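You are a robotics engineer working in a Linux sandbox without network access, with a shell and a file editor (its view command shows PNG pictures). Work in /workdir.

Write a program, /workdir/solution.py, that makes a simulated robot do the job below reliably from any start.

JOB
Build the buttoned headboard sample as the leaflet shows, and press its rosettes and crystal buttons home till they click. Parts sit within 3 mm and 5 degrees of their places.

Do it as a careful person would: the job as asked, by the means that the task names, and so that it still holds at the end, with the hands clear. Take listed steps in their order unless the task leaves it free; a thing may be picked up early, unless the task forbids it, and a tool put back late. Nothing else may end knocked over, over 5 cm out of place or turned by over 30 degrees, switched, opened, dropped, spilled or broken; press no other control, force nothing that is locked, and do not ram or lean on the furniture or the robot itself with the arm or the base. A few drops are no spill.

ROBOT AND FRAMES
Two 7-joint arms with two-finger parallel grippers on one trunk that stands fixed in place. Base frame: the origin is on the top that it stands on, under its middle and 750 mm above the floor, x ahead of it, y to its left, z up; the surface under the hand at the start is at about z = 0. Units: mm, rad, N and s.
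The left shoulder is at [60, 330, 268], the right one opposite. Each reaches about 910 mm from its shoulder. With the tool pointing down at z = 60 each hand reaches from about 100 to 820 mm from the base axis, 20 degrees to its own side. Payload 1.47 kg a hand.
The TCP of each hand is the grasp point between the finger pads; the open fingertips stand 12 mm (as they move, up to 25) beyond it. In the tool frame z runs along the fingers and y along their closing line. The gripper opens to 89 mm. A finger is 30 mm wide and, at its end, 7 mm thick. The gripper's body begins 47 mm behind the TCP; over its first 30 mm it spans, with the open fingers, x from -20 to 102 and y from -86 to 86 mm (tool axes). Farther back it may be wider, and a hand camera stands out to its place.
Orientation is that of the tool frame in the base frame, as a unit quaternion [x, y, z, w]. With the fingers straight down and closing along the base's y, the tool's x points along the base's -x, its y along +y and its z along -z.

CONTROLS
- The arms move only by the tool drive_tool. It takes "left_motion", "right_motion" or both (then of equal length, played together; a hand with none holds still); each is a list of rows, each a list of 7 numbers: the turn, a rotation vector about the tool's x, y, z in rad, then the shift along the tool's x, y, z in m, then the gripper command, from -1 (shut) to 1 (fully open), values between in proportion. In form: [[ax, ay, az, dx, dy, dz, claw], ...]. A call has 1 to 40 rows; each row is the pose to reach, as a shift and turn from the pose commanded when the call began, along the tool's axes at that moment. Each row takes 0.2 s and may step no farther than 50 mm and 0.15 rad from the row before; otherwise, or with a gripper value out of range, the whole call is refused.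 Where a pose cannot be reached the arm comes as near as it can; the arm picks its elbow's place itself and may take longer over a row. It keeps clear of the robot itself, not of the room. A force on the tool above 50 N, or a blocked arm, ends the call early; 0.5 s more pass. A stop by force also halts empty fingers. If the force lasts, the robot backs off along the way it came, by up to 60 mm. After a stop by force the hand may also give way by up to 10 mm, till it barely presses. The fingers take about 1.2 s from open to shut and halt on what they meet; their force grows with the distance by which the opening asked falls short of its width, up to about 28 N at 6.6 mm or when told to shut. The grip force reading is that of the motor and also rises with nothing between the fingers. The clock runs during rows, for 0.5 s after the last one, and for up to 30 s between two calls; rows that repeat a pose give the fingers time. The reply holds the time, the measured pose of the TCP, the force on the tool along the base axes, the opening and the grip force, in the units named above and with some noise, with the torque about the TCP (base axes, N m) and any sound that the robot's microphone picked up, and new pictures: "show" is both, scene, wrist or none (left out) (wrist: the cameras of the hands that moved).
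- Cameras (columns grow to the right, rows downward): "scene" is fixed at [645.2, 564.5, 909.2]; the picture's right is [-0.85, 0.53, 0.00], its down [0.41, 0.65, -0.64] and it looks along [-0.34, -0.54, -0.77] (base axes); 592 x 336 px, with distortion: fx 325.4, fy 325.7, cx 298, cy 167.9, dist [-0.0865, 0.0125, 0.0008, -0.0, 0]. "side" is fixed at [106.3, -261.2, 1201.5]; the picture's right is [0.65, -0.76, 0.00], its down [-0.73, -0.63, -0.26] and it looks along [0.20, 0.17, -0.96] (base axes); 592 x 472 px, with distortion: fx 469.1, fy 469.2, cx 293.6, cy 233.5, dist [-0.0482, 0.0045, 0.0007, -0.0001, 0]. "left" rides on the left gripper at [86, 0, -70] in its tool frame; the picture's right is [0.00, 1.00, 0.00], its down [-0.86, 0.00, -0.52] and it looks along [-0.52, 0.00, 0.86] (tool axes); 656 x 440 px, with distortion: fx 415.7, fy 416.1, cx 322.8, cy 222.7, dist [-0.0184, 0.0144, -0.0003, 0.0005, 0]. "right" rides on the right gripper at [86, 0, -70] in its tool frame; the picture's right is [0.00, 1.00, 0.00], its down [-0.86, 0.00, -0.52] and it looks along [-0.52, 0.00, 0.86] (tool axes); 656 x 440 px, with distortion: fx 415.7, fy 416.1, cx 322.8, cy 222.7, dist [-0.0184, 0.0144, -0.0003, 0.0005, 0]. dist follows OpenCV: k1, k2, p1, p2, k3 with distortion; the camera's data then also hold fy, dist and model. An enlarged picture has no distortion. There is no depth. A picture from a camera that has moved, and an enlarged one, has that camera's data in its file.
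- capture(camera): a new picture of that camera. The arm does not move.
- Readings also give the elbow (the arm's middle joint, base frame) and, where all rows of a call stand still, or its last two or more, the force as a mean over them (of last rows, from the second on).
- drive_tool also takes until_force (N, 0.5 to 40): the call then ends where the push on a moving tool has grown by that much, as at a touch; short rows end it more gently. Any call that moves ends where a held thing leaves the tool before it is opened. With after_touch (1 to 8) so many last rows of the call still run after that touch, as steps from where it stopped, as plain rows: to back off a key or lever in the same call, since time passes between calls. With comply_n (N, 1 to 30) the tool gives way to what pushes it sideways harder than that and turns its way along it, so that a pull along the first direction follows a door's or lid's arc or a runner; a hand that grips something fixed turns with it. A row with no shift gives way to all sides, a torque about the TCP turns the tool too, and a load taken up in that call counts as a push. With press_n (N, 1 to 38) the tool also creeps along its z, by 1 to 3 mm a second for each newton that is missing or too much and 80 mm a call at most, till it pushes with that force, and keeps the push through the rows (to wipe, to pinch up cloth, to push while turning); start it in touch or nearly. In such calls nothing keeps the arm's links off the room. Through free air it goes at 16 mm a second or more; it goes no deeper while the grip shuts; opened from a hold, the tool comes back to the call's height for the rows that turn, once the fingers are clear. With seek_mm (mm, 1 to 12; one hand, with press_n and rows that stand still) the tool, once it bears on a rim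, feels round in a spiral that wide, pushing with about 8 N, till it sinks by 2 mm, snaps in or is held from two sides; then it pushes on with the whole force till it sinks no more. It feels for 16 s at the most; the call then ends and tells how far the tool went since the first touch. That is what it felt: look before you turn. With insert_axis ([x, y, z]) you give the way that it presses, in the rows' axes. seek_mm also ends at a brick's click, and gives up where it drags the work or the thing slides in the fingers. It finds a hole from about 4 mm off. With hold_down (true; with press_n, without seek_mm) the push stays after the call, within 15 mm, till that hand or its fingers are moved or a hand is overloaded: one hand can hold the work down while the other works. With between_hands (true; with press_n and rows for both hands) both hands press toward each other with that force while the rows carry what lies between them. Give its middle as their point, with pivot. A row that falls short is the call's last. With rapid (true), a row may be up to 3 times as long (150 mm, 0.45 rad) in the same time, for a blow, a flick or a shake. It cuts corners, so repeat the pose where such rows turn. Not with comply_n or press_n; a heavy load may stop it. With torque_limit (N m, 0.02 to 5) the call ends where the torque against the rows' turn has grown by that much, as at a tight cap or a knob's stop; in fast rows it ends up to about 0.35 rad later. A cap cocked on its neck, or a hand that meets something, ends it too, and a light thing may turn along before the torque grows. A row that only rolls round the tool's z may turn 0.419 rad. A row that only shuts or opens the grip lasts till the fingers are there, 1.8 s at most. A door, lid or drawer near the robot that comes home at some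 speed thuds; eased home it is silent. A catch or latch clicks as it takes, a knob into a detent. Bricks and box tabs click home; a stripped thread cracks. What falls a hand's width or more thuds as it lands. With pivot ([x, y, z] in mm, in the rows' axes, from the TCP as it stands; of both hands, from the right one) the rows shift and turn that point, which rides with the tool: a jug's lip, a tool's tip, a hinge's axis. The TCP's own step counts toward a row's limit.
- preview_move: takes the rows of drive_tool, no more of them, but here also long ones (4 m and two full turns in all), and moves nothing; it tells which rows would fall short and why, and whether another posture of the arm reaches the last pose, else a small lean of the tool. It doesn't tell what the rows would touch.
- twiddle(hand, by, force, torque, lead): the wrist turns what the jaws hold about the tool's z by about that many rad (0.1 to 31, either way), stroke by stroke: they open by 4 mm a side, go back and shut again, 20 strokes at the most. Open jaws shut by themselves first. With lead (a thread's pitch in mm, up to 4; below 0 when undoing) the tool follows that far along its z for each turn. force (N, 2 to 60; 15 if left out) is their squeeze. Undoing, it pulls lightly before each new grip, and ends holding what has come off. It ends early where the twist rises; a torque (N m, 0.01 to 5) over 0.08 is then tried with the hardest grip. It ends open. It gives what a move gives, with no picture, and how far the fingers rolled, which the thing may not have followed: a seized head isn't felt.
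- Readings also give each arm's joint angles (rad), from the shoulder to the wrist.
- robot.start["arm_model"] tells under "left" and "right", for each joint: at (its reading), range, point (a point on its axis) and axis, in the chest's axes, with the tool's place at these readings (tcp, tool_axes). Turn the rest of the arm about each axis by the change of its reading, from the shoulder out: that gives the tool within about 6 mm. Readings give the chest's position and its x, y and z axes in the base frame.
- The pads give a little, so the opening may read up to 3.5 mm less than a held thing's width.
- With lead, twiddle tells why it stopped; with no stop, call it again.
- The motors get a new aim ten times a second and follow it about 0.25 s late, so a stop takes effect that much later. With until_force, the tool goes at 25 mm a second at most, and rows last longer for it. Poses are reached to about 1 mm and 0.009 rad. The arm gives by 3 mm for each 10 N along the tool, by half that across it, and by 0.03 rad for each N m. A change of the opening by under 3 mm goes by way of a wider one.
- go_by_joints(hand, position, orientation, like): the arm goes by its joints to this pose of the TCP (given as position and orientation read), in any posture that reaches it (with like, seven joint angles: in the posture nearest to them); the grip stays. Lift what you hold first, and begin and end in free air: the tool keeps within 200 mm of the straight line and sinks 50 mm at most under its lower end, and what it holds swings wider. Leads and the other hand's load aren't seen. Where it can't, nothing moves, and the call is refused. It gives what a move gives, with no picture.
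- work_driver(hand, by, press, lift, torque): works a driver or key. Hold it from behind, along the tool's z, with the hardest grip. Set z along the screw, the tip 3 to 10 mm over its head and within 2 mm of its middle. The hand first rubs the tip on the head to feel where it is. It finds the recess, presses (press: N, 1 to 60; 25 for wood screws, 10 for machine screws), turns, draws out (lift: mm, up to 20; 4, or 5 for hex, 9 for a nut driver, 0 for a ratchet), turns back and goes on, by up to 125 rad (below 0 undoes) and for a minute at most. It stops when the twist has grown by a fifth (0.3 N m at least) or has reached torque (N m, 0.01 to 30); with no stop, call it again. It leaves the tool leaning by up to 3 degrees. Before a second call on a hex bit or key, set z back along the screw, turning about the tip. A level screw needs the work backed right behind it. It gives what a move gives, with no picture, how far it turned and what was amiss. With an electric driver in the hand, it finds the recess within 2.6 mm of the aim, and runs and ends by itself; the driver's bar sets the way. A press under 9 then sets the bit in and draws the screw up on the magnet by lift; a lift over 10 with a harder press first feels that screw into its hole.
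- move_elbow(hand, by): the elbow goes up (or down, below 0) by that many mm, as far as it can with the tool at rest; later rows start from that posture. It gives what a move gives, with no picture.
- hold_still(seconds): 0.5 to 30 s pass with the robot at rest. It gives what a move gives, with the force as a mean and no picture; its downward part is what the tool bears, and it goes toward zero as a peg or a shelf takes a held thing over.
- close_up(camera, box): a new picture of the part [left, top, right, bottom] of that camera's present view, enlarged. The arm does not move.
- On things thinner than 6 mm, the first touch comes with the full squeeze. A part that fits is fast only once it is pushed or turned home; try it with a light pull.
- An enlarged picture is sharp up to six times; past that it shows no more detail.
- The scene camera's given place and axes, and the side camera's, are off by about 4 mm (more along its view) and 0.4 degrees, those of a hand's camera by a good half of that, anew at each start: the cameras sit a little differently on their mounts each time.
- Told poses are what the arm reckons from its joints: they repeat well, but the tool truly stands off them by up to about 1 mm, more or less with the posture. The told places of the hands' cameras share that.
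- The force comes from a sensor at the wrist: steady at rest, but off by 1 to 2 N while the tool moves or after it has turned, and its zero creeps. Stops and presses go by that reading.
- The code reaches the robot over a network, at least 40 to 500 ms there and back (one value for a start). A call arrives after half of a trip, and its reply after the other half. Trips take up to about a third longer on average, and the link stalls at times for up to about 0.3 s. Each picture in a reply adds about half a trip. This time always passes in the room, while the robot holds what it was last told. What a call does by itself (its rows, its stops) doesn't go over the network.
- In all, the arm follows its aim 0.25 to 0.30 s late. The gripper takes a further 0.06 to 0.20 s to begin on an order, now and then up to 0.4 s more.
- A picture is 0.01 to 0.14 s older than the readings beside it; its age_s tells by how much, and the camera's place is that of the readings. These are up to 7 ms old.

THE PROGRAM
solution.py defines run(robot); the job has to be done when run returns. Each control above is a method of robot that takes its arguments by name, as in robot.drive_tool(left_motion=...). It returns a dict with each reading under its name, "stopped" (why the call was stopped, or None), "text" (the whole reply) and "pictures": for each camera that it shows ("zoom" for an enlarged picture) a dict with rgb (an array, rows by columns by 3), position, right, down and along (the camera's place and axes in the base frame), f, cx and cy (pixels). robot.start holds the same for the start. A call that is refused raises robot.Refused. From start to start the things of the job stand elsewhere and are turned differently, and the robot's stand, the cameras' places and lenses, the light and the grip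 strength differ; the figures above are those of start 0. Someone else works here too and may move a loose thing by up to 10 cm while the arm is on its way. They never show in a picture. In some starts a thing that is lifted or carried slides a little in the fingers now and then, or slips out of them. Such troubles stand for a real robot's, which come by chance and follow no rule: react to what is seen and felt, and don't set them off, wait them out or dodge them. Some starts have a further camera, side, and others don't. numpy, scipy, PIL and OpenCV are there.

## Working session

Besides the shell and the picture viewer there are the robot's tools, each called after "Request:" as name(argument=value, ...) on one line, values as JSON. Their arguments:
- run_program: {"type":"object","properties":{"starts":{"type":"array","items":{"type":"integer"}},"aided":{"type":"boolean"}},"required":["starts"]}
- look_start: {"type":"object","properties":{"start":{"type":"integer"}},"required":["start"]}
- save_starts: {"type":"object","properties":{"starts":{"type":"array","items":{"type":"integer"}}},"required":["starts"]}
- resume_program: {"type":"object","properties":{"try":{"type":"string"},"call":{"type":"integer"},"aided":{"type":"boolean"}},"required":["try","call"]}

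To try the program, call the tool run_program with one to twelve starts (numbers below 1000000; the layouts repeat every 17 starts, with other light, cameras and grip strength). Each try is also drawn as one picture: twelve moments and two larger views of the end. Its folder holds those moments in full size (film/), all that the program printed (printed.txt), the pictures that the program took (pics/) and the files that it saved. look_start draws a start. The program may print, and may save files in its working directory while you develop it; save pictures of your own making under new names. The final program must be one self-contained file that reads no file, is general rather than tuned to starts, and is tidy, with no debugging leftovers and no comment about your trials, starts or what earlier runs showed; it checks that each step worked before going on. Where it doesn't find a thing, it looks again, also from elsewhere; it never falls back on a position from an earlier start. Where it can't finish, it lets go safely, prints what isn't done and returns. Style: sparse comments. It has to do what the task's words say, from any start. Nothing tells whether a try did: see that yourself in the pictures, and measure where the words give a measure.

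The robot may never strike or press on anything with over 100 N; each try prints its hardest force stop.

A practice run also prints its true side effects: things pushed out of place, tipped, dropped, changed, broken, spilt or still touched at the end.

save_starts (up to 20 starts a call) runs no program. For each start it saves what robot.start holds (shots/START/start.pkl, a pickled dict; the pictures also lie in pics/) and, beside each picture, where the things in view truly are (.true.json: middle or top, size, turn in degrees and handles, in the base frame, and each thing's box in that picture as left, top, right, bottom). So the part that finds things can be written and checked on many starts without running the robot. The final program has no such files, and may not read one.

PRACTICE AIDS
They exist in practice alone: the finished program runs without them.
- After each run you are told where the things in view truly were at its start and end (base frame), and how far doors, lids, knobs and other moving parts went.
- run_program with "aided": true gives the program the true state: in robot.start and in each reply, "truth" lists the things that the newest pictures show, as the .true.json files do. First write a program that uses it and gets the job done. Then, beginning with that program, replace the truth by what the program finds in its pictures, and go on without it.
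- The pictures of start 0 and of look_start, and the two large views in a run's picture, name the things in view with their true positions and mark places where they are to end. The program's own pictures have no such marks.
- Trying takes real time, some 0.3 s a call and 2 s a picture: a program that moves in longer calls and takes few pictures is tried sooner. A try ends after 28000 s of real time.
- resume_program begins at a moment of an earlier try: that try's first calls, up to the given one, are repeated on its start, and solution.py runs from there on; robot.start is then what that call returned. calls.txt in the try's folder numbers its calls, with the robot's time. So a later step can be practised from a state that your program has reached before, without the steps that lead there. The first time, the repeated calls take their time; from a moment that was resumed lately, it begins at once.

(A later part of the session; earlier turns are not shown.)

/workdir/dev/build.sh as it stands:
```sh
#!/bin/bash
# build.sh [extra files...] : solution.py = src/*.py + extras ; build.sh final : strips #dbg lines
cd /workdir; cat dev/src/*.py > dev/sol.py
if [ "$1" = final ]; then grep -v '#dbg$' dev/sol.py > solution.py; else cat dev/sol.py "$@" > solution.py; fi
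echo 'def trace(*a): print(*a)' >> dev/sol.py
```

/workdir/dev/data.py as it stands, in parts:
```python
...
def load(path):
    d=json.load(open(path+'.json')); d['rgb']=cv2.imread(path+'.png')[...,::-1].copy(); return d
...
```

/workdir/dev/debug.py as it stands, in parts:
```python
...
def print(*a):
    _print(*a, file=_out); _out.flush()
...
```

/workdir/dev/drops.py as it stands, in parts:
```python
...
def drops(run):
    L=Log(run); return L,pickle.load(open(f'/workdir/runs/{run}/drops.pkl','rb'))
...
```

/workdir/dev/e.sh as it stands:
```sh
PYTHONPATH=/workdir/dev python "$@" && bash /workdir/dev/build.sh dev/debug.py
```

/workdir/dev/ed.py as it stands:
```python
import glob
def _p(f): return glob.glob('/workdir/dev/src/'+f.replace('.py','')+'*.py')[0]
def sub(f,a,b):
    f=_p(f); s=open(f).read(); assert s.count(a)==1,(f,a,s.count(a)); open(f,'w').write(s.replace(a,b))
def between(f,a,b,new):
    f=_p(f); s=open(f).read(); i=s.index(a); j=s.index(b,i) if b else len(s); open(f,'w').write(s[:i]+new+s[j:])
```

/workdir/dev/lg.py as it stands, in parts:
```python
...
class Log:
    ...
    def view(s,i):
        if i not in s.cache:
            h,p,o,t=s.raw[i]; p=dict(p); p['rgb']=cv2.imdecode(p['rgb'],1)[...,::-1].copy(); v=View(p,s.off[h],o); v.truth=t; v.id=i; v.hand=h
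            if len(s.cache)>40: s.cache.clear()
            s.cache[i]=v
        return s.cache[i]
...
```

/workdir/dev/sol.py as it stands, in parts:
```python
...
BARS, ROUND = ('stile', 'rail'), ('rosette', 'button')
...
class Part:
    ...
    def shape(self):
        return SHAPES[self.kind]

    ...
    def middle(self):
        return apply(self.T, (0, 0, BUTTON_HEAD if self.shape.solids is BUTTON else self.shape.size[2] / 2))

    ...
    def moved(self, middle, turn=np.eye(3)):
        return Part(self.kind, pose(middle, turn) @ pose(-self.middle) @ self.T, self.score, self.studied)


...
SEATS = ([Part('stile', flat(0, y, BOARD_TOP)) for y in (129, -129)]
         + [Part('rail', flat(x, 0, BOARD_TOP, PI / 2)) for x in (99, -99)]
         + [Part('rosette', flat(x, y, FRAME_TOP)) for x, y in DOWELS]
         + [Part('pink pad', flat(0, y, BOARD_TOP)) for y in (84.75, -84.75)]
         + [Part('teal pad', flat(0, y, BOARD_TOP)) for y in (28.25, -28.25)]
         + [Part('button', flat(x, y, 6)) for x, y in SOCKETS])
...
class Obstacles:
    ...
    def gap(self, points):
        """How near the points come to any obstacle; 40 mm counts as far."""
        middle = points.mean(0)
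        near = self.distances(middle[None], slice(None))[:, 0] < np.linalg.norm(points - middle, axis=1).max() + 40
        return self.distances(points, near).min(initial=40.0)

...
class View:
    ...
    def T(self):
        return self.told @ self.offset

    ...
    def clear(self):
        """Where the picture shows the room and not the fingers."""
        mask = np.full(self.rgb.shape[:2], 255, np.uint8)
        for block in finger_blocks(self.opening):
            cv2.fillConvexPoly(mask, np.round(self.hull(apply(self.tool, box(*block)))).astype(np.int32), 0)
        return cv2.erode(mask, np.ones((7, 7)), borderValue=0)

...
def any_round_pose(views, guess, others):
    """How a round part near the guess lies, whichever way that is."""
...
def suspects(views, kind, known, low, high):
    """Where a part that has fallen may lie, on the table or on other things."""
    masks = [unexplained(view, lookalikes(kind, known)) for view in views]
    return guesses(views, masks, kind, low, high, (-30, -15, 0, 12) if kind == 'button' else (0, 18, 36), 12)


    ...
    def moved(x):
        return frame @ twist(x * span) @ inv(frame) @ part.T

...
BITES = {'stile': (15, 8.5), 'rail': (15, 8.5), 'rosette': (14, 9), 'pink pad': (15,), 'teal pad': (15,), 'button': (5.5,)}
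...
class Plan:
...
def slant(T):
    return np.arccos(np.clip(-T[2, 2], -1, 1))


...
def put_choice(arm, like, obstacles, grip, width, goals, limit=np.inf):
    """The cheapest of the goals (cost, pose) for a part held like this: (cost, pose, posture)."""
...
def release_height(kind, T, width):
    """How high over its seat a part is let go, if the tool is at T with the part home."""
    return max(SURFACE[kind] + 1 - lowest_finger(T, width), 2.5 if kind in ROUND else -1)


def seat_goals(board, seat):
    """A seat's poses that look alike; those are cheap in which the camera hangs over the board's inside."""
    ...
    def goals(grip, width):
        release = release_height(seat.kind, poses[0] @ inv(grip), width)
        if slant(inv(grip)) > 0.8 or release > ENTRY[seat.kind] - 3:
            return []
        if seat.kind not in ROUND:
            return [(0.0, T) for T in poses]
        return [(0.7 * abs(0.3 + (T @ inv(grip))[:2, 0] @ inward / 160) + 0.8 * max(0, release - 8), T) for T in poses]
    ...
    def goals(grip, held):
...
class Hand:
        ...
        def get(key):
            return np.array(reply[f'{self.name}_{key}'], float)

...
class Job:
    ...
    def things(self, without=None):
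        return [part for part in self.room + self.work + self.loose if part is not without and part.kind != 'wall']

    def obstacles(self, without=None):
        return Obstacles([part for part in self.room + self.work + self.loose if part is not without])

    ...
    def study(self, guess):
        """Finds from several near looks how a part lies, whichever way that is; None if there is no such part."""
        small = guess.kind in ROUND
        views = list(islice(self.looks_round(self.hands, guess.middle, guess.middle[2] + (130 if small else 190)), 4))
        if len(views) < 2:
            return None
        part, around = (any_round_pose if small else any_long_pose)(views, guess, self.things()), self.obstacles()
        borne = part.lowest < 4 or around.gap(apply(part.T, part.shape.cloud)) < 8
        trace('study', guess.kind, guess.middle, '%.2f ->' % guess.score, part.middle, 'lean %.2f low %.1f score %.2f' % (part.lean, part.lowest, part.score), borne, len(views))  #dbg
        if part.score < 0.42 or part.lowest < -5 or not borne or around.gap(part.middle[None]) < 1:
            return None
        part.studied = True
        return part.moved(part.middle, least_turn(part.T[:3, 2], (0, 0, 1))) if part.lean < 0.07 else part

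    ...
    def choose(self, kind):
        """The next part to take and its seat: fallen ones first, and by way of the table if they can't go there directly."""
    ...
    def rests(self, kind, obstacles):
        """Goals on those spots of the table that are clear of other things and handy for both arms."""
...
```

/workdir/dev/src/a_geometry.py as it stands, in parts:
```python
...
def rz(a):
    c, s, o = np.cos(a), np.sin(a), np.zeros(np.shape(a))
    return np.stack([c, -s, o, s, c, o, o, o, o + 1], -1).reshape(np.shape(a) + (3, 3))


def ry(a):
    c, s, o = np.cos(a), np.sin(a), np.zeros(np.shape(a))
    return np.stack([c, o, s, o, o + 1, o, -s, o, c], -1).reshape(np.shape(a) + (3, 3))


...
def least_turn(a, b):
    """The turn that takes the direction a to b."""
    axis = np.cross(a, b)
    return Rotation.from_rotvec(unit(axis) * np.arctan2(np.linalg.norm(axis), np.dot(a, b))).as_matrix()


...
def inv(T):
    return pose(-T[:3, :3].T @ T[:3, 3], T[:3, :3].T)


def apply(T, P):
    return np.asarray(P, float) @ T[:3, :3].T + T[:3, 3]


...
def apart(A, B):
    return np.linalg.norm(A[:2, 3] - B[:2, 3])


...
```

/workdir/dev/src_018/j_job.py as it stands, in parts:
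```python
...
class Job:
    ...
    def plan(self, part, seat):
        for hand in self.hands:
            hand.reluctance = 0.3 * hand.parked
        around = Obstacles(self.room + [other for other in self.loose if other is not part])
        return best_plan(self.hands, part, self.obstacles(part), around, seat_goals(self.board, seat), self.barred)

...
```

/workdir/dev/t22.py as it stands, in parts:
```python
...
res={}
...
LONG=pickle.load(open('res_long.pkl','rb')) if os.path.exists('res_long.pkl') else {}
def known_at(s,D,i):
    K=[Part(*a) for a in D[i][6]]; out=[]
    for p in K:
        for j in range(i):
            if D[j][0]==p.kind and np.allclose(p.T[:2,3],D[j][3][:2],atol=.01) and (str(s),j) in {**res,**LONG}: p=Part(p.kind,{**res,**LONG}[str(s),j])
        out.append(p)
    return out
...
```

View /workdir/dev/m.png

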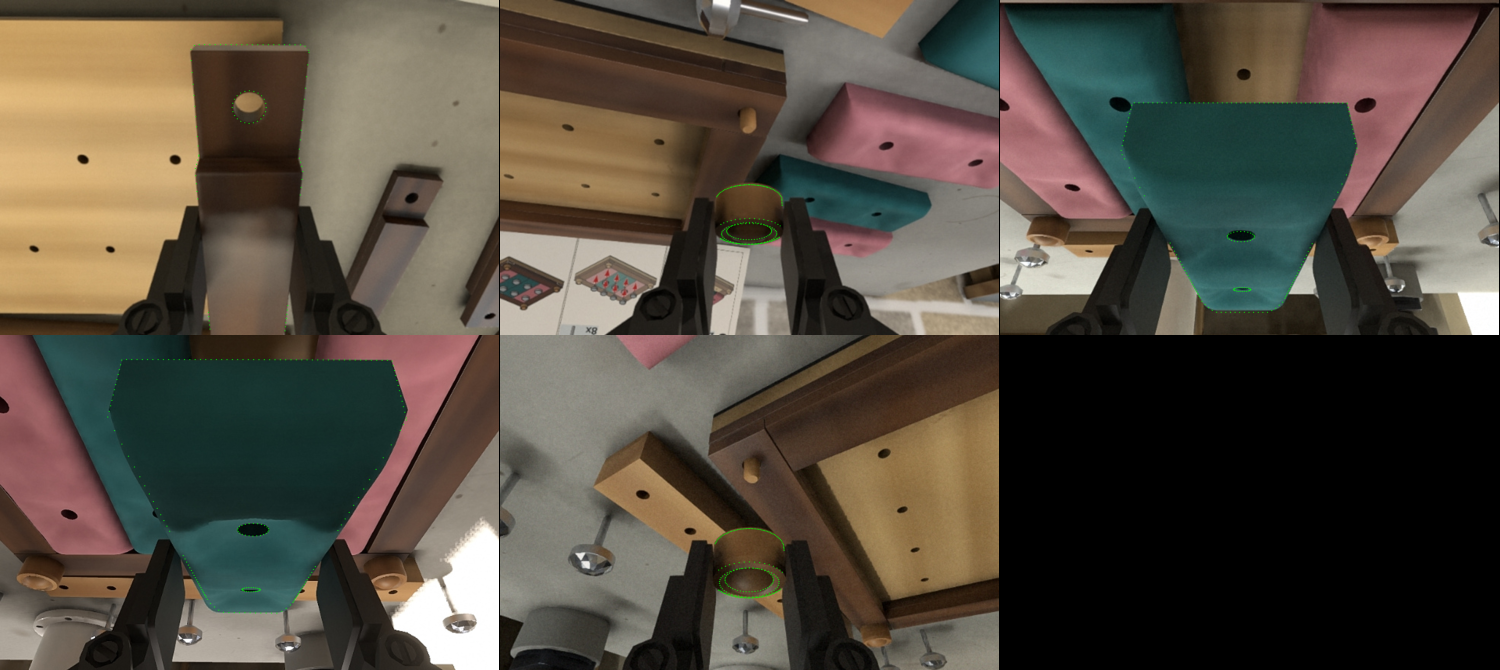

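```bash
cd /workdir/dev; cat drops.py | head -20; cat > t28.py <<'E'
from t22 import *
np.set_printoptions(precision=1,suppress=True)
out=[]; sol.trace=lambda *a: out.append(' '.join(str(x) for x in a))
st=pickle.load(open('/workdir/shots/0/start.pkl','rb'))
class R: start=st
RES={}
for s in sys.argv[1:]:
    L,D=drops(f'018_start{s}')
    for i,(k,p,t,at,sv,near,known,area) in enumerate(D):
        if (s,i) in [('0',5),('11',5)] or k not in ROUND: continue
        K=known_at(s,D,i); V=[L.view(j) for j in near]; S=[L.view(j) for j in sv]
        G=suspects(S,k,K,*area); tr=Part(k,res[s,i]).middle if (s,i)!=('9',3) else np.array(at,float)
        g=min(G,key=lambda g:np.linalg.norm(g.middle[:2]-tr[:2])); out.clear(); t0=time.time()
        f=any_round_pose(V,g,K); RES[s,i]=f.T
        print(s,i,k,'truth tilt',t and t[0]['tilt'],'guess off',g.middle-tr,'->',f.middle-tr,'lean %.0f low %.1f score %.2f'%(np.degrees(f.lean),f.lowest,f.score),'%.0fs'%(time.time()-t0),[o.split('lean')[1] for o in out],flush=True)
        if i%3==0:
            g2=g.moved(g.middle+(45,-25,0)); f=any_round_pose(V,g2,K)
            print('      NEG',f.middle-tr,'lean %.0f low %.1f score %.2f'%(np.degrees(f.lean),f.lowest,f.score),'gap %.1f %.1f'%(Obstacles(K).gap(f.middle[None]),Obstacles(K).gap(apply(f.T,f.shape.cloud))),flush=True)
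pickle.dump(RES,open(f'res28_{sys.argv[1]}.pkl','wb'))
E
(python t28.py 0 9 4 > a.txt 2>&1 & python t28.py 7 11 6 > b.txt 2>&1 &) ; sleep 570; cut -c1-260 a.txt b.txt
```

```text
from lg import *
def drops(run):
    L=Log(run); return L,pickle.load(open(f'/workdir/runs/{run}/drops.pkl','rb'))
def crop(v,at,r,k=4):
    uv=v.pix(at); px=r*v.f[0]/max(50,apply(inv(v.T),at)[2]); n=int(2*px)
    return cv2.getRectSubPix(np.ascontiguousarray(v.rgb[...,::-1]),(n,n),tuple(map(float,uv)))
if __name__=='__main__':
    kind=sys.argv[1]; r=float(sys.argv[2]); ims=[]; lab=[]
    for s in sys.argv[3:]:
        L,D=drops(f'018_start{s}')
        for i,(k,p,t,at,sv,near,known,area) in enumerate(D):
            if kind in k:
                for j in near[:4]: ims.append(crop(L.view(j),np.array(at,float),r)); lab.append(f"{s}.{i} {t[0]['tilt'] if t else '?'} v{j}")
    sheet(ims,8,190,190,lab)
0 2 rosette truth tilt 0 guess off [ 2.6 -0.  -0.6] -> [ 0. -0. -0.] lean 0 low 0.6 score 0.77 10s [' 0 match 0.297 share 0.77', ' 14 match 0.282 share 0.68', ' 14 match 0.282 share 0.63']
0 3 rosette truth tilt 180 guess off [-2.  -0.4 -0.4] -> [ 0. -0. -0.] lean 180 low 0.4 score 0.80 9s [' 180 match 0.253 share 0.87', ' 167 match 0.227 share 0.86', ' 0 match 0.194 share 0.50']
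      NEG [30.3 -3.  -8.9] lean 116 low -13.8 score 0.10 gap 40.0 40.0
0 4 rosette truth tilt 0 guess off [ 0.4  1.6 -0.7] -> [ 0. -0.  0.] lean 0 low 0.7 score 0.77 5s [' 0 match 0.294 share 0.78', ' 14 match 0.278 share 0.62', ' 14 match 0.276 share 0.63']
0 7 button truth tilt 147 guess off [ 9.4  4.2 -0.6] -> [-0. -0. -0.] lean 148 low -0.6 score 0.61 22s [' 149 match 0.153 share 0.63', ' 31 match 0.117 share 0.38', ' 180 match 0.109 share 0.33']
0 8 button truth tilt [] guess off [-2.7 -0.4 -0.9] -> [ 0. -0.  0.] lean 147 low -0.5 score 0.66 26s [' 147 match 0.166 share 0.64', ' 7 match 0.100 share 0.26', ' 33 match 0.111 share 0.39']
0 9 button truth tilt [] guess off [ 2.4  4.1 -0.7] -> [-0.  -0.  -0.1] lean 147 low -0.7 score 0.63 19s [' 148 match 0.159 share 0.63', ' 25 match 0.104 share 0.28', ' 170 match 0.112 share 0.30']
      NEG [ 25.3 -47.7  -3.8] lean 98 low -8.2 score 0.29 gap -5.5 -8.4
0 10 button truth tilt 147 guess off [-3.   1.1 -0.4] -> [ 0. -0.  0.] lean 148 low -0.8 score 0.61 22s [' 147 match 0.161 share 0.61', ' 153 match 0.105 share 0.29', ' 33 match 0.095 share 0.27']
0 11 button truth tilt [] guess off [ 3.6 -0.4 -5.2] -> [ 0. -0.  0.] lean 70 low -0.8 score 0.61 18s [' 69 match 0.176 share 0.58', ' 57 match 0.115 share 0.36', ' 107 match 0.099 share 0.29']
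0 12 button truth tilt [] guess off [ 4.4  1.1 -5.1] -> [ 0. -0. -0.] lean 90 low 0.4 score 0.54 22s [' 89 match 0.160 share 0.54', ' 69 match 0.106 share 0.37', ' 26 match 0.090 share 0.29']
      NEG [26.4 -5.7  7.2] lean 33 low -12.6 score 0.14 gap 40.0 40.0
9 0 rosette truth tilt 0 guess off [ 7.2 -2.  -0.5] -> [-0. -0.  0.] lean 0 low 18.5 score 0.74 8s [' 0 match 0.271 share 0.78', ' 19 match 0.245 share 0.60', ' 16 match 0.248 share 0.58']
      NEG [ 34.1 -44.8  11.7] lean 48 low 22.8 score 0.24 gap 2.0 -4.2
9 1 rosette truth tilt 161 guess off [-0.2 -3.9 -0.5] -> [ 0. -0. -0.] lean 161 low 18.2 score 0.67 6s [' 159 match 0.225 share 0.78', ' 167 match 0.212 share 0.79', ' 28 match 0.166 share 0.47']
9 2 rosette truth tilt 0 guess off [ 2.  -2.1 -0.6] -> [-0. -0. -0.] lean 1 low 0.5 score 0.72 4s [' 0 match 0.278 share 0.74', ' 24 match 0.265 share 0.59', ' 16 match 0.262 share 0.62']
9 3 rosette truth tilt 180 guess off [6.4 0.2 0. ] -> [-0.3 -0.1  0.2] lean 180 low 18.2 score 0.74 5s [' 180 match 0.224 share 0.86', ' 21 match 0.174 share 0.38', ' 0 match 0.173 share 0.46']
      NEG [65.7 -3.2  6.9] lean 31 low 19.0 score 0.19 gap 16.0 -0.6
4 0 button truth tilt 180 guess off [  2.4   4.5 -12.5] -> [ 0. -0.  0.] lean 180 low 43.4 score 0.74 22s [' 180 match 0.202 share 0.66', ' 162 match 0.138 share 0.44', ' 161 match 0.123 share 0.46']
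      NEG [ 23.6 -28.5  -9.1] lean 25 low 5.8 score 0.20 gap 7.6 -5.0
4 1 button truth tilt [] guess off [ 2.2  7.1 -0.6] -> [ 0.  0. -0.] lean 147 low -0.8 score 0.62 22s [' 146 match 0.139 share 0.67', ' 19 match 0.098 share 0.30', ' 47 match 0.100 share 0.31']
4 2 button truth tilt [] guess off [ 0.2  3.9 -6.9] -> [ 0. -0.  0.] lean 147 low 35.6 score 0.76 29s [' 148 match 0.188 share 0.71', ' 30 match 0.136 share 0.44', ' 69 match 0.106 share 0.29']
4 3 button truth tilt [] guess off [ 1.2  0.5 -0.6] -> [ 0.  0. -0.] lean 147 low -0.8 score 0.63 32s [' 148 match 0.153 share 0.64', ' 43 match 0.104 share 0.33', ' 13 match 0.095 share 0.36']
      NEG [ 64.9 -12.6  23.1] lean 107 low 18.7 score 0.24 gap -9.1 -10.9
4 4 button truth tilt 71 guess off [-2.1 -4.2 -5.2] -> [ 0. -0. -0.] lean 71 low -0.7 score 0.63 26s [' 68 match 0.163 share 0.62', ' 33 match 0.100 share 0.34', ' 84 match 0.103 share 0.41']
4 5 button truth tilt 118 guess off [  0.6  -3.  -12.3] -> [-0.1  0.1  0. ] lean 118 low 37.8 score 0.60 22s [' 116 match 0.173 share 0.57', ' 85 match 0.119 share 0.36', ' 133 match 0.124 share 0.39']
7 2 rosette truth tilt 0 guess off [-2.3 -0.3 -0. ] -> [ 0. -0. -0.] lean 1 low -0.1 score 0.53 9s [' 3 match 0.289 share 0.54', ' 14 match 0.276 share 0.55', ' 16 match 0.273 share 0.50']
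7 3 rosette truth tilt 120 guess off [ 0.1  1.3 -7.3] -> [-3.9  0.7 -2. ] lean 117 low -0.0 score 0.52 9s [' 57 match 0.224 share 0.54', ' 115 match 0.217 share 0.61', ' 16 match 0.145 share 0.32']
      NEG [23.9 -3.4 -7.1] lean 69 low -7.1 score 0.15 gap 37.0 27.0
7 4 rosette truth tilt 180 guess off [-2.8 -0.3 -0.2] -> [-0.  0.  0.] lean 180 low 0.2 score 0.70 5s [' 180 match 0.252 share 0.76', ' 0 match 0.197 share 0.50', ' 14 match 0.193 share 0.41']
7 5 rosette truth tilt 85 guess off [-1.   2.1 -4.5] -> [ 0.  0. -0.] lean 85 low -1.2 score 0.53 4s [' 93 match 0.201 share 0.57', ' 84 match 0.206 share 0.63', ' 26 match 0.165 share 0.31']
7 7 button truth tilt [] guess off [ 1.  -2.4 -5.1] -> [-0.  0.  0.] lean 71 low -0.4 score 0.60 23s [' 71 match 0.154 share 0.61', ' 58 match 0.097 share 0.41', ' 90 match 0.083 share 0.38']
7 8 button truth tilt [] guess off [-4.5  2.2  0.3] -> [ 0. -0.  0.] lean 180 low 0.6 score 0.54 26s [' 180 match 0.137 share 0.58', ' 159 match 0.096 share 0.40', ' 33 match 0.085 share 0.30']
7 9 button truth tilt [] guess off [-1.1  7.3  1.5] -> [ 0. -0.  0.] lean 180 low -0.6 score 0.51 24s [' 180 match 0.152 share 0.52', ' 151 match 0.114 share 0.34', ' 161 match 0.116 share 0.36']
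      NEG [ 20.4 -47.  -10.6] lean 103 low -17.1 score 0.22 gap 11.5 -2.8
7 10 button truth tilt 147 guess off [-2.7 -1.8  0.1] -> [ 0.  0. -0.] lean 147 low -1.5 score 0.47 24s [' 146 match 0.131 share 0.52', ' 161 match 0.110 share 0.29', ' 14 match 0.098 share 0.26']
7 11 button truth tilt 180 guess off [-4.   0.2  0.7] -> [-0.   0.  -0.1] lean 180 low 0.2 score 0.50 22s [' 180 match 0.154 share 0.51', ' 38 match 0.106 share 0.25', ' 159 match 0.128 share 0.29']
7 12 button truth tilt [] guess off [-3.5 -2.3  9.8] -> [-0.   0.1  0. ] lean 71 low -0.1 score 0.54 32s [' 71 match 0.158 share 0.54', ' 47 match 0.085 share 0.37', ' 85 match 0.094 share 0.43']
      NEG [ 33.7 -11.1 -16.9] lean 97 low -16.8 score 0.18 gap 40.0 34.9
11 0 rosette truth tilt 0 guess off [ -1.1  -8.3 -18.8] -> [-0. -0.  0.] lean 1 low 18.6 score 0.68 6s [' 0 match 0.255 share 0.73', ' 14 match 0.235 share 0.61', ' 8 match 0.249 share 0.74']
      NEG [ 30.4  -8.6 -11.9] lean 111 low 1.4 score 0.14 gap -2.1 -8.0
11 1 rosette truth tilt 0 guess off [-3.9  1.5 -0.3] -> [0. 0. 0.] lean 0 low 0.2 score 0.67 6s [' 3 match 0.294 share 0.68', ' 14 match 0.277 share 0.58', ' 16 match 0.277 share 0.54']
11 2 rosette truth tilt 161 guess off [-1.5  0.7 -0.7] -> [0.1 0.  0.1] lean 160 low 18.5 score 0.56 6s [' 160 match 0.222 share 0.65', ' 25 match 0.181 share 0.44', ' 180 match 0.191 share 0.48']
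11 3 rosette truth tilt 0 guess off [-2.9 -2.3 -0.7] -> [0. 0. 0.] lean 0 low 18.6 score 0.64 7s [' 0 match 0.269 share 0.68', ' 19 match 0.243 share 0.46', ' 14 match 0.251 share 0.62']
      NEG [ 50.5 -52.9  22.7] lean 123 low 36.3 score 0.17 gap 19.8 7.5
6 0 button truth tilt [] guess off [ 0.3  0.8 -1.4] -> [-0. -0.  0.] lean 65 low 34.2 score 0.70 19s [' 66 match 0.200 share 0.62', ' 44 match 0.127 share 0.34', ' 45 match 0.106 share 0.32']
      NEG [ 50.  -14.5 -13.2] lean 94 low 25.3 score 0.13 gap -2.5 -10.0
6 1 button truth tilt [] guess off [-2.2 -1.3 15.3] -> [ 0.   0.  -0.3] lean 179 low 0.2 score 0.54 27s [' 180 match 0.153 share 0.55', ' 23 match 0.109 share 0.30', ' 18 match 0.099 share 0.29']
6 2 button truth tilt 71 guess off [ 1.4  2.4 -5.6] -> [ 0.  -0.1 -0.1] lean 69 low -1.2 score 0.46 34s [' 70 match 0.150 share 0.47', ' 53 match 0.109 share 0.29', ' 96 match 0.091 share 0.30']
6 3 button truth tilt [] guess off [-1.   2.3 -6.8] -> [-0.  0.  0.] lean 178 low 37.6 score 0.76 21s [' 177 match 0.213 share 0.66', ' 13 match 0.132 share 0.32', ' 151 match 0.132 share 0.37']
      NEG [ 46.9 -50.8  -2. ] lean 32 low 9.5 score 0.37 gap -9.0 -4.1
6 4 button truth tilt [] guess off [-12.9   0.7  31. ] -> [-15.5  23.4  57.8] lean 52 low 39.9 score 0.19 27s [' 52 match 0.097 share 0.24', ' 89 match 0.083 share 0.21', ' 11 match 0.080 share 0.21']
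6 5 button truth tilt [] guess off [-4.3 -2.4  2. ] -> [0. 0. 0.] lean 178 low 40.8 score 0.76 28s [' 180 match 0.209 share 0.67', ' 21 match 0.120 share 0.27', ' 161 match 0.128 share 0.39']
```

```bash
cd /workdir/dev; cat > t29.py <<'E'
from t22 import *
np.set_printoptions(precision=1,suppress=True)
for f in ('res28_0.pkl','res28_7.pkl'):
    r=pickle.load(open(f,'rb')); r.pop(('6',4),0); res.update(r)
for s in sys.argv[1:]:
    L,D=drops(f'018_start{s}')
    for i,(k,p,t,at,sv,near,known,area) in enumerate(D):
        if (s,i) in [('0',5),('11',5)] or k not in ROUND: continue
        K=known_at(s,D,i); V=[L.view(j) for j in near]; tr=Part(k,res[s,i]).middle
        G=suspects(V,k,K,tr[:2]-(40,55),tr[:2]+(55,40))
        print(s,i,k,tr[2].round(),[(g.middle-tr,round(float(g.score),2)) for g in G[:2]],flush=True)
E
python t29.py 0 9 4 7 11 6 | sed 's/array//g'
```

```text
0 2 rosette 10.0 [(([-1. ,  2. , -0.6]), 1.0)]
0 3 rosette 9.0 [(([ 5. , -1. , -0.4]), 0.81), (([44. , 23. , -0.4]), 0.38)]
0 4 rosette 10.0 [(([-1. ,  2. , -0.8]), 0.99)]
0 7 button 11.0 [(([ 5. ,  2. , 14.4]), 0.43)]
0 8 button 11.0 [(([-1. , -1. , -0.9]), 0.67)]
0 9 button 11.0 [(([-1. ,  5. , -0.6]), 0.53), (([  2. , -31. ,  41.4]), 0.21)]
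0 10 button 11.0 [(([-1. , -1. , -0.5]), 0.6)]
0 11 button 15.0 [(([ 2. , -1. , -5.2]), 0.76), (([  2. , -28. ,  36.8]), 0.27)]
0 12 button 15.0 [(([ 2. , -1. , -5.1]), 0.63), (([-31. ,  23. ,  -5.1]), 0.23)]
9 0 rosette 28.0 [(([-1. , -7. , -0.6]), 0.63), (([-31. , -13. ,  17.4]), 0.43)]
9 1 rosette 27.0 [(([ 2. , -4. , -0.5]), 0.55), (([ 35. , -46. ,  -0.5]), 0.46)]
9 2 rosette 10.0 [(([ 2. , -1. , -0.6]), 0.98)]
9 3 rosette 27.0 [(([ 2. , -4. , -0.2]), 0.6), (([-19. , -43. ,  -0.2]), 0.56)]
4 0 button 53.0 [(([-4. ,  2. , -0.5]), 0.66), (([ 47. , -46. , -27.5]), 0.17)]
4 1 button 11.0 [(([ 2. ,  5. , -0.6]), 0.62)]
4 2 button 47.0 [(([-1. ,  2. , -6.9]), 0.51), (([ 41. ,  29. , -36.9]), 0.33)]
4 3 button 11.0 [(([-1. ,  2. , -0.6]), 0.57), (([ -4. , -28. ,  -0.6]), 0.52)]
4 4 button 15.0 [(([ 5. , -1. , -5.1]), 0.69), (([-13. ,  29. ,  36.9]), 0.28)]
4 5 button 53.0 [(([-1. , -1. , -0.3]), 0.55)]
7 2 rosette 9.0 [(([-1., -1., -0.]), 1.0)]
7 3 rosette 14.0 [(([ 2. , -1. , -5.3]), 0.78)]
7 4 rosette 9.0 [(([-1. , -1. , -0.2]), 0.85)]
7 5 rosette 14.0 [(([-1. ,  2. , -4.5]), 0.92)]
7 7 button 15.0 [(([ 2. , -4. , -5.1]), 0.67), (([-28. ,  -4. ,  36.9]), 0.23)]
7 8 button 10.0 [(([-4. , -1. ,  0.3]), 0.52), (([-10. , -46. ,   0.3]), 0.29)]
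7 9 button 9.0 [(([-4. ,  2. ,  1.4]), 0.5), (([ 23. , -46. ,   1.4]), 0.24)]
7 10 button 10.0 [(([-4. ,  2. ,  0.2]), 0.6)]
7 11 button 10.0 [(([-4. , -1. ,  0.7]), 0.63), (([47. ,  8. ,  0.7]), 0.17)]
7 12 button 15.0 [(([ 2. , -4. , -5.2]), 0.67), (([ -4. , -46. ,  -5.2]), 0.46)]
11 0 rosette 28.0 [(([ 2. ,  2. , -0.8]), 0.59), (([-25. ,  29. , -18.8]), 0.46)]
11 1 rosette 9.0 [(([-1. , -1. , -0.3]), 1.0)]
11 2 rosette 28.0 [(([-1. ,  2. , -0.7]), 0.56), (([ 23. , -46. ,  -0.7]), 0.42)]
11 3 rosette 28.0 [(([-4. , -1. , -0.7]), 0.65), (([ 44. ,   5. , -18.7]), 0.46)]
6 0 button 54.0 [(([ 2. ,  2. , -1.5]), 0.75), (([  2. , -28. , -43.5]), 0.16)]
6 1 button 10.0 [(([  8. , -13. ,   0.6]), 0.55), (([ 5. , 14. ,  0.6]), 0.54)]
6 2 button 16.0 [(([-1. , -1. , -5.5]), 0.75)]
6 3 button 47.0 [(([-4. ,  2. , -6.8]), 0.55)]
6 4 button 9.0 [(([ 5., 20.,  1.]), 0.52), (([ 11., -19.,   1.]), 0.51)]
6 5 button 50.0 [(([ 26. , -43. , -10.1]), 0.52), (([-4. , -1. ,  1.9]), 0.52)]
```

```bash
cd /workdir/dev; cat > /tmp/e1.py <<'E'
from ed import *
sub('j_', '''        part, around = (any_round_pose''', '''        if small:
            nearer = suspects(views, guess.kind, self.things(), guess.middle[:2] - 60, guess.middle[:2] + 60)
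            guess = next((other for other in nearer if apart(other.T, guess.T) < 28), guess)
        part, around = (any_round_pose''')
sub('j_', 'part.score < 0.42 or', 'part.score < 0.38 or')
E
bash e.sh /tmp/e1.py
cat > t30.py <<'E'
from t22 import *
np.set_printoptions(precision=1,suppress=True)
for f in ('res28_0.pkl','res28_7.pkl'):
    r=pickle.load(open(f,'rb')); r.pop(('6',4),0); res.update(r)
st=pickle.load(open('/workdir/shots/0/start.pkl','rb'))
class R: start=st
def job_of(K):
    J=Job(R); J.board=[p for p in K if p.kind=='board'][0]; J.leaflet=[p for p in K if p.kind=='leaflet'][0]; J.holder=next((p for p in K if p.kind=='holder'),None)
    for p in K:
        if p.kind in BITES:
            l=Part(p.kind,inv(J.board.T)@p.T); seat=next((s for s in SEATS if s.kind==p.kind and np.linalg.norm(s.middle-l.middle)<3),None)
            if seat: J.seated[seat]=l
            else: J.loose.append(p)
    return J
def tell(J,plan,seat):
    h=plan.hand; T=plan.part.T@inv(plan.grip); kind=plan.part.kind
    O=Obstacles(J.room) if seat else J.obstacles(plan.part); goals=seat_goals(J.board,seat) if seat else J.rests(kind,O)
    c,goal,q=put_choice(h.arm,plan.posture,O,plan.grip,plan.width,goals(plan.grip,plan.width)); G=Part(kind,goal); U=goal@inv(plan.grip)
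    print('     %s %s cost %.1f w %d open %d slant %.0f camup %.2f beta %.0f -> lean %.0f slant %.0f camup %.2f drop %.1f'%('SEAT' if seat else 'rest',h.name,plan.cost,plan.width,plan.opening,np.degrees(slant(T)),T[2,0],np.degrees(slant(inv(plan.grip))),np.degrees(G.lean),np.degrees(slant(U)),U[2,0],release_height(kind,U,plan.width) if seat else G.lowest),G.middle[:2],flush=True)
    return G
if __name__=='__main__':
  for s in sys.argv[1:]:
    L,D=drops(f'018_start{s}')
    for i,(k,p,t,at,sv,near,known,area) in enumerate(D):
        if (s,i) not in {**res,**LONG}: continue
        J=job_of(known_at(s,D,i)); J.loose=[p for p in J.loose if p.kind!=k or p.lean>.2]; part=Part(k,{**res,**LONG}[s,i],studied=True); J.loose.append(part)
        print(s,i,k,part.middle,'lean %.0f'%np.degrees(part.lean))
        for step in range(3):
            t0=time.time(); keep=[p for p in J.loose if p.kind==k and p is not part]; J.spare=lambda k:[part]
            try: plan,seat=J.choose(k)
            except Stuck: print('     STUCK %.0fs'%(time.time()-t0)); break
            G=tell(J,plan,seat); time.time()-t0>10 and print('     %.0fs'%(time.time()-t0))
            if seat: break
            lean={'button':1.24 if .3<G.lean<1.5 else G.lean,'rosette':0 if G.lean<.9 else 1.57 if G.lean<2 else G.lean}.get(k,0); a=G.T[:3,2]; J.loose.remove(part)
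            part=G.moved(G.middle,least_turn(a,rz(np.arctan2(a[1],a[0]))@ry(lean)@(0,0,1))); part=part.moved(part.middle-(0,0,part.lowest)); part.studied=True; J.loose.append(part)
E
(python t30.py 0 9 4 > a.txt 2>&1 & python t30.py 7 11 6 > b.txt 2>&1; wait) ; cut -c1-200 a.txt b.txt
```

```text
0 0 stile [ 503.9 -170.1   26.9] lean 2
     SEAT right cost 1.2 w 32 open 48 slant 2 camup -0.00 beta 0 -> lean 0 slant 0 camup 0.00 drop -1.0 [ 480.1 -211.7]
0 1 rail [ 235.4 -470.4    8.7] lean 1
     SEAT right cost 1.6 w 32 open 48 slant 9 camup -0.15 beta 9 -> lean 0 slant 9 camup -0.15 drop -1.0 [380.  -83.6]
0 2 rosette [366.  374.1   9.6] lean 0
     SEAT left cost 0.1 w 28 open 44 slant 0 camup -0.00 beta 0 -> lean 0 slant 0 camup 0.00 drop 2.5 [378.9  45.4]
0 3 rosette [617.1 517.    9.4] lean 180
     rest left cost 6.2 w 28 open 44 slant 0 camup 0.01 beta 180 -> lean 180 slant 0 camup 0.01 drop 0.0 [346.3 348. ]
     rest left cost 6.2 w 28 open 44 slant 0 camup 0.01 beta 180 -> lean 180 slant 0 camup 0.01 drop 0.0 [346.3 348. ]
     rest left cost 6.2 w 28 open 44 slant 0 camup 0.01 beta 180 -> lean 180 slant 0 camup 0.01 drop 0.0 [346.3 348. ]
0 4 rosette [532.9 277.9   9.8] lean 0
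     SEAT left cost 0.1 w 28 open 44 slant 0 camup -0.01 beta 0 -> lean 0 slant 0 camup 0.00 drop 2.5 [576.9  47.1]
0 5 rosette [514.9 523.1 -11.4] lean 94
     STUCK 2s
0 6 pink pad [373.9 269.5  13. ] lean 1
     SEAT left cost 0.9 w 56 open 67 slant 1 camup 0.00 beta 0 -> lean 0 slant 0 camup 0.00 drop 9.0 [478.3   2. ]
0 7 button [587.7 396.4  10.8] lean 148
     rest left cost 2.6 w 30 open 46 slant 2 camup -0.04 beta 146 -> lean 80 slant 66 camup 0.91 drop 2.7 [541.4 372.6]
     SEAT left cost 2.7 w 30 open 46 slant 54 camup 0.81 beta 17 -> lean 0 slant 17 camup -0.30 drop 8.5 [516.3   2.3]
0 8 button [484.4 383.   11.1] lean 147
     rest left cost 2.3 w 30 open 46 slant 1 camup -0.01 beta 146 -> lean 80 slant 66 camup 0.91 drop 2.6 [492.6 397.3]
     SEAT left cost 2.6 w 30 open 46 slant 54 camup 0.81 beta 17 -> lean 0 slant 17 camup -0.30 drop 8.5 [516.3   2.3]
0 9 button [351.5 103.5  10.9] lean 147
     rest right cost 2.6 w 30 open 46 slant 8 camup -0.04 beta 146 -> lean 80 slant 66 camup 0.91 drop 2.6 [200.   52.6]
     SEAT right cost 2.9 w 30 open 46 slant 54 camup 0.81 beta 17 -> lean 0 slant 17 camup -0.30 drop 8.5 [440.3   1.7]
0 10 button [ 426.6 -471.3   10.7] lean 148
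     rest right cost 2.1 w 30 open 46 slant 1 camup -0.03 beta 146 -> lean 80 slant 66 camup 0.91 drop 2.6 [200.   52.6]
     SEAT right cost 3.0 w 30 open 46 slant 54 camup 0.81 beta 17 -> lean 0 slant 17 camup -0.30 drop 8.5 [440.3   1.7]
0 11 button [ 555.1 -352.2   15.5] lean 70
     SEAT right cost 4.3 w 30 open 46 slant 62 camup 0.88 beta 9 -> lean 0 slant 9 camup -0.15 drop 6.0 [ 517.7 -167.2]
0 12 button [ 360.6 -390.9   15.4] lean 90
     rest right cost 1.1 w 6 open 22 slant 4 camup -0.06 beta 86 -> lean 80 slant 6 camup 0.10 drop -0.0 [200.   52.6]
     SEAT left cost 2.7 w 30 open 46 slant 54 camup 0.81 beta 17 -> lean 0 slant 17 camup -0.30 drop 8.5 [440.3   1.7]
0 13 rail [ 558.2 -104.3   41.6] lean 8
     SEAT right cost 0.2 w 32 open 48 slant 8 camup -0.13 beta 0 -> lean 0 slant 0 camup 0.00 drop -1.0 [578.  -81.9]
0 14 teal pad [405.4 -79.6  30.8] lean 0
     SEAT left cost 0.0 w 56 open 72 slant 0 camup 0.00 beta 0 -> lean 0 slant 0 camup 0.00 drop 15.0 [478.8 -54.5]
9 0 rosette [527.8 -84.2  27.6] lean 0
     SEAT right cost 5.8 w 28 open 39 slant 26 camup -0.43 beta 26 -> lean 0 slant 26 camup -0.43 drop 2.5 [ 563.3 -123.2]
9 1 rosette [499.3   7.   27.5] lean 161
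     rest right cost 5.5 w 28 open 44 slant 6 camup -0.10 beta 155 -> lean 86 slant 69 camup 0.93 drop 3.5 [ 388.9 -308. ]
     rest right cost 2.6 w 28 open 44 slant 4 camup -0.07 beta 86 -> lean 23 slant 63 camup 0.89 drop 5.9 [ 388.9 -234.2]
     SEAT right cost 0.0 w 28 open 44 slant 0 camup -0.00 beta 0 -> lean 0 slant 0 camup 0.00 drop 2.5 [ 365.6 -135. ]
9 2 rosette [603.4 -41.2   9.6] lean 1
     SEAT right cost 0.2 w 28 open 44 slant 1 camup 0.01 beta 0 -> lean 0 slant 0 camup 0.00 drop 2.5 [ 563.3 -123.2]
9 3 rosette [525.7 -56.1  27.2] lean 180
     rest left cost 11.4 w 28 open 44 slant 42 camup 0.68 beta 138 -> lean 180 slant 42 camup 0.68 drop 1.0 [ 530.5 -234.2]
     rest right cost 6.0 w 28 open 44 slant 0 camup 0.01 beta 180 -> lean 180 slant 0 camup 0.01 drop 0.0 [ 388.9 -308. ]
     rest right cost 6.0 w 28 open 44 slant 0 camup 0.01 beta 180 -> lean 180 slant 0 camup 0.01 drop 0.0 [ 388.9 -308. ]
9 4 pink pad [440.1  53.   47. ] lean 15
     SEAT right cost 0.4 w 56 open 72 slant 15 camup 0.12 beta 0 -> lean 0 slant 0 camup 0.00 drop 9.0 [451.7  84.3]
4 0 button [525.4  40.   52.8] lean 180
     rest right cost 4.1 w 6 open 22 slant 59 camup 0.86 beta 120 -> lean 90 slant 30 camup -0.51 drop 0.5 [ 318.1 -276. ]
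     SEAT right cost 6.5 w 30 open 46 slant 56 camup 0.82 beta 34 -> lean 0 slant 34 camup -0.56 drop 12.7 [407.4 -73.6]
4 1 button [321.1  18.5  10.8] lean 147
     rest right cost 5.4 w 6 open 22 slant 20 camup -0.32 beta 129 -> lean 90 slant 39 camup 0.63 drop 2.5 [ 318.1 -276. ]
     SEAT right cost 6.7 w 30 open 46 slant 56 camup 0.82 beta 34 -> lean 0 slant 34 camup -0.56 drop 12.7 [407.4 -73.6]
4 2 button [535.3 -56.8  47.2] lean 147
     rest right cost 2.9 w 6 open 22 slant 27 camup -0.46 beta 120 -> lean 90 slant 30 camup 0.51 drop 0.4 [ 318.1 -276. ]
     SEAT right cost 6.6 w 30 open 46 slant 56 camup 0.82 beta 34 -> lean 0 slant 34 camup -0.56 drop 12.7 [407.4 -73.6]
4 3 button [326.1  71.   10.8] lean 147
     rest right cost 3.9 w 6 open 22 slant 35 camup 0.57 beta 112 -> lean 90 slant 22 camup -0.37 drop 0.0 [ 318.1 -276. ]
     SEAT right cost 6.5 w 30 open 46 slant 56 camup 0.82 beta 34 -> lean 0 slant 34 camup -0.56 drop 12.7 [407.4 -73.6]
4 4 button [127.2  51.1  15.4] lean 71
     rest left cost 0.5 w 30 open 46 slant 7 camup -0.12 beta 77 -> lean 71 slant 6 camup -0.11 drop 0.0 [ 318.1 -276. ]
     SEAT right cost 2.9 w 30 open 46 slant 54 camup 0.81 beta 17 -> lean 0 slant 17 camup -0.30 drop 8.5 [407.4 -73.6]
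4 5 button [468.3  65.8  52.6] lean 118
     rest right cost 1.9 w 30 open 46 slant 2 camup 0.04 beta 120 -> lean 71 slant 49 camup 0.76 drop 1.0 [ 318.1 -276. ]
     SEAT right cost 2.9 w 30 open 46 slant 54 camup 0.81 beta 17 -> lean 0 slant 17 camup -0.30 drop 8.5 [407.4 -73.6]
7 0 stile [458.1 430.3  26.5] lean 9
     SEAT left cost 1.0 w 32 open 48 slant 9 camup 0.15 beta 0 -> lean 0 slant 0 camup 0.00 drop -1.0 [450.5 410.6]
7 1 rail [347.1 -40.4   8.6] lean 1
     SEAT left cost 0.1 w 32 open 48 slant 1 camup 0.00 beta 0 -> lean 0 slant 0 camup 0.00 drop -1.0 [351. 282.]
7 2 rosette [558.6 -49.9   9. ] lean 1
     SEAT right cost 0.0 w 28 open 44 slant 1 camup -0.01 beta 0 -> lean 0 slant 0 camup 0.00 drop 2.5 [350.5 153. ]
7 3 rosette [336.4 705.7  14.3] lean 117
     rest left cost 5.2 w 28 open 44 slant 15 camup 0.11 beta 112 -> lean 86 slant 26 camup -0.43 drop -0.0 [ 200.  -198.4]
     rest right cost 2.6 w 28 open 44 slant 30 camup -0.50 beta 60 -> lean 23 slant 37 camup 0.61 drop 3.4 [534.2 -50.7]
     SEAT left cost 0.1 w 28 open 44 slant 0 camup -0.00 beta 0 -> lean 0 slant 0 camup 0.00 drop 2.5 [350.5 153. ]
7 4 rosette [354.4 594.4   9.2] lean 180
     rest left cost 6.1 w 28 open 44 slant 0 camup 0.00 beta 180 -> lean 180 slant 0 camup 0.01 drop 0.0 [534.2 -50.7]
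     rest left cost 6.2 w 28 open 44 slant 0 camup 0.01 beta 180 -> lean 180 slant 0 camup 0.01 drop 0.0 [534.2 -50.7]
     rest left cost 6.2 w 28 open 44 slant 0 camup 0.01 beta 180 -> lean 180 slant 0 camup 0.01 drop 0.0 [534.2 -50.7]
7 5 rosette [333.5 772.5  13.5] lean 85
     STUCK 2s
7 6 pink pad [315.3 665.4  34.3] lean 6
     SEAT left cost 1.8 w 56 open 72 slant 6 camup 0.06 beta 0 -> lean 0 slant 0 camup 0.00 drop 9.0 [450.3 366.4]
7 7 button [548.9 696.3  15.4] lean 71
     SEAT left cost 2.8 w 30 open 46 slant 63 camup 0.89 beta 9 -> lean 0 slant 9 camup -0.15 drop 6.0 [488.3 366.2]
7 8 button [475.5 650.5  10. ] lean 180
     rest left cost 4.3 w 6 open 22 slant 68 camup 0.93 beta 112 -> lean 90 slant 22 camup -0.37 drop -0.0 [ 200.  -198.4]
     SEAT right cost 6.6 w 30 open 46 slant 56 camup 0.82 beta 34 -> lean 0 slant 34 camup -0.56 drop 12.7 [411.7 197. ]
7 9 button [547.5 -87.2   8.8] lean 180
     rest right cost 4.1 w 6 open 22 slant 60 camup 0.87 beta 120 -> lean 90 slant 30 camup -0.51 drop 0.4 [200.  170.8]
     SEAT left cost 6.5 w 30 open 46 slant 56 camup 0.82 beta 34 -> lean 0 slant 34 camup -0.56 drop 12.7 [411.7 197. ]
7 10 button [ 393.7 -284.6   10.1] lean 147
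     rest right cost 1.9 w 30 open 46 slant 10 camup -0.17 beta 138 -> lean 71 slant 66 camup 0.92 drop 2.1 [200.  170.8]
     SEAT left cost 3.3 w 30 open 46 slant 54 camup 0.81 beta 17 -> lean 0 slant 17 camup -0.30 drop 8.5 [411.7 197. ]
7 11 button [158.7 -73.3   9.5] lean 180
     rest right cost 4.2 w 6 open 22 slant 60 camup 0.86 beta 120 -> lean 90 slant 30 camup -0.51 drop 0.4 [200.  170.8]
     SEAT left cost 6.5 w 30 open 46 slant 56 camup 0.82 beta 34 -> lean 0 slant 34 camup -0.56 drop 12.7 [411.7 197. ]
7 12 button [572.6 737.   15.5] lean 71
     rest left cost 2.4 w 30 open 46 slant 18 camup -0.18 beta 60 -> lean 71 slant 11 camup -0.19 drop 0.0 [200.  97.]
     SEAT left cost 2.8 w 30 open 46 slant 54 camup 0.81 beta 17 -> lean 0 slant 17 camup -0.30 drop 8.5 [411.7 197. ]
7 13 rail [335.5 337.   32.2] lean 3
     SEAT left cost 0.7 w 32 open 48 slant 3 camup 0.04 beta 0 -> lean 0 slant 0 camup 0.00 drop -1.0 [351. 282.]
7 14 teal pad [550.8 359.8  45.4] lean 43
     rest left cost 4.2 w 56 open 72 slant 49 camup -0.32 beta 26 -> lean 0 slant 26 camup -0.43 drop -0.0 [ 343.2 -173.8]
     SEAT left cost 0.0 w 56 open 72 slant 0 camup -0.00 beta 0 -> lean 0 slant 0 camup 0.00 drop 15.0 [449.9 253.4]
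11 0 rosette [406.7 245.   27.8] lean 1
     SEAT left cost 0.4 w 28 open 44 slant 1 camup -0.01 beta 0 -> lean 0 slant 0 camup 0.00 drop 2.5 [351.2 329.7]
11 1 rosette [544.6 -28.7   9.3] lean 0
     SEAT left cost 0.1 w 28 open 44 slant 0 camup -0.01 beta 0 -> lean 0 slant 0 camup 0.00 drop 2.5 [540.5  65.1]
11 2 rosette [494.3 249.5  27.7] lean 160
     rest left cost 6.6 w 28 open 44 slant 3 camup -0.05 beta 163 -> lean 180 slant 17 camup 0.29 drop 0.2 [504.1 -36.4]
     rest left cost 6.0 w 28 open 44 slant 0 camup 0.01 beta 180 -> lean 180 slant 0 camup 0.01 drop 0.0 [504.1 -36.4]
     rest left cost 6.0 w 28 open 44 slant 0 camup 0.01 beta 180 -> lean 180 slant 0 camup 0.01 drop 0.0 [504.1 -36.4]
11 3 rosette [463.9 222.1  27.7] lean 0
     SEAT left cost 0.5 w 28 open 44 slant 0 camup -0.01 beta 0 -> lean 0 slant 0 camup 0.00 drop 2.5 [549.1 323. ]
11 4 pink pad [509.1 155.8  46. ] lean 10
     SEAT left cost 0.5 w 56 open 72 slant 10 camup -0.18 beta 0 -> lean 0 slant 0 camup 0.00 drop 9.0 [443.  112.7]
6 0 button [479.7 -49.6  53.7] lean 65
     rest right cost 0.6 w 30 open 46 slant 4 camup -0.06 beta 69 -> lean 71 slant 2 camup 0.04 drop 0.0 [316.8 240.3]
     SEAT left cost 2.8 w 30 open 46 slant 54 camup 0.81 beta 17 -> lean 0 slant 17 camup -0.30 drop 8.5 [438.1  94.1]
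6 1 button [607.3  78.7   9.7] lean 179
     STUCK 8s
6 2 button [422.7 265.2  15.7] lean 69
     SEAT left cost 3.7 w 30 open 46 slant 35 camup 0.57 beta 34 -> lean 0 slant 34 camup -0.56 drop 11.0 [438.1  94.1]
6 3 button [508.8 -80.7  47.1] lean 178
     rest right cost 4.1 w 6 open 22 slant 59 camup -0.86 beta 120 -> lean 90 slant 30 camup 0.51 drop 0.4 [ 316.8 -276.6]
     SEAT right cost 6.4 w 30 open 46 slant 56 camup 0.82 beta 34 -> lean 0 slant 34 camup -0.56 drop 12.7 [423.9 -74.8]
6 4 button [607.4  78.7   9.3] lean 179
     STUCK 9s
6 5 button [482.   60.4  50.3] lean 178
     rest left cost 4.0 w 6 open 22 slant 57 camup 0.84 beta 120 -> lean 90 slant 30 camup -0.51 drop 0.5 [316.8 240.3]
     SEAT left cost 6.3 w 30 open 46 slant 56 camup 0.82 beta 34 -> lean 0 slant 34 camup -0.56 drop 12.7 [438.1  94.1]
```

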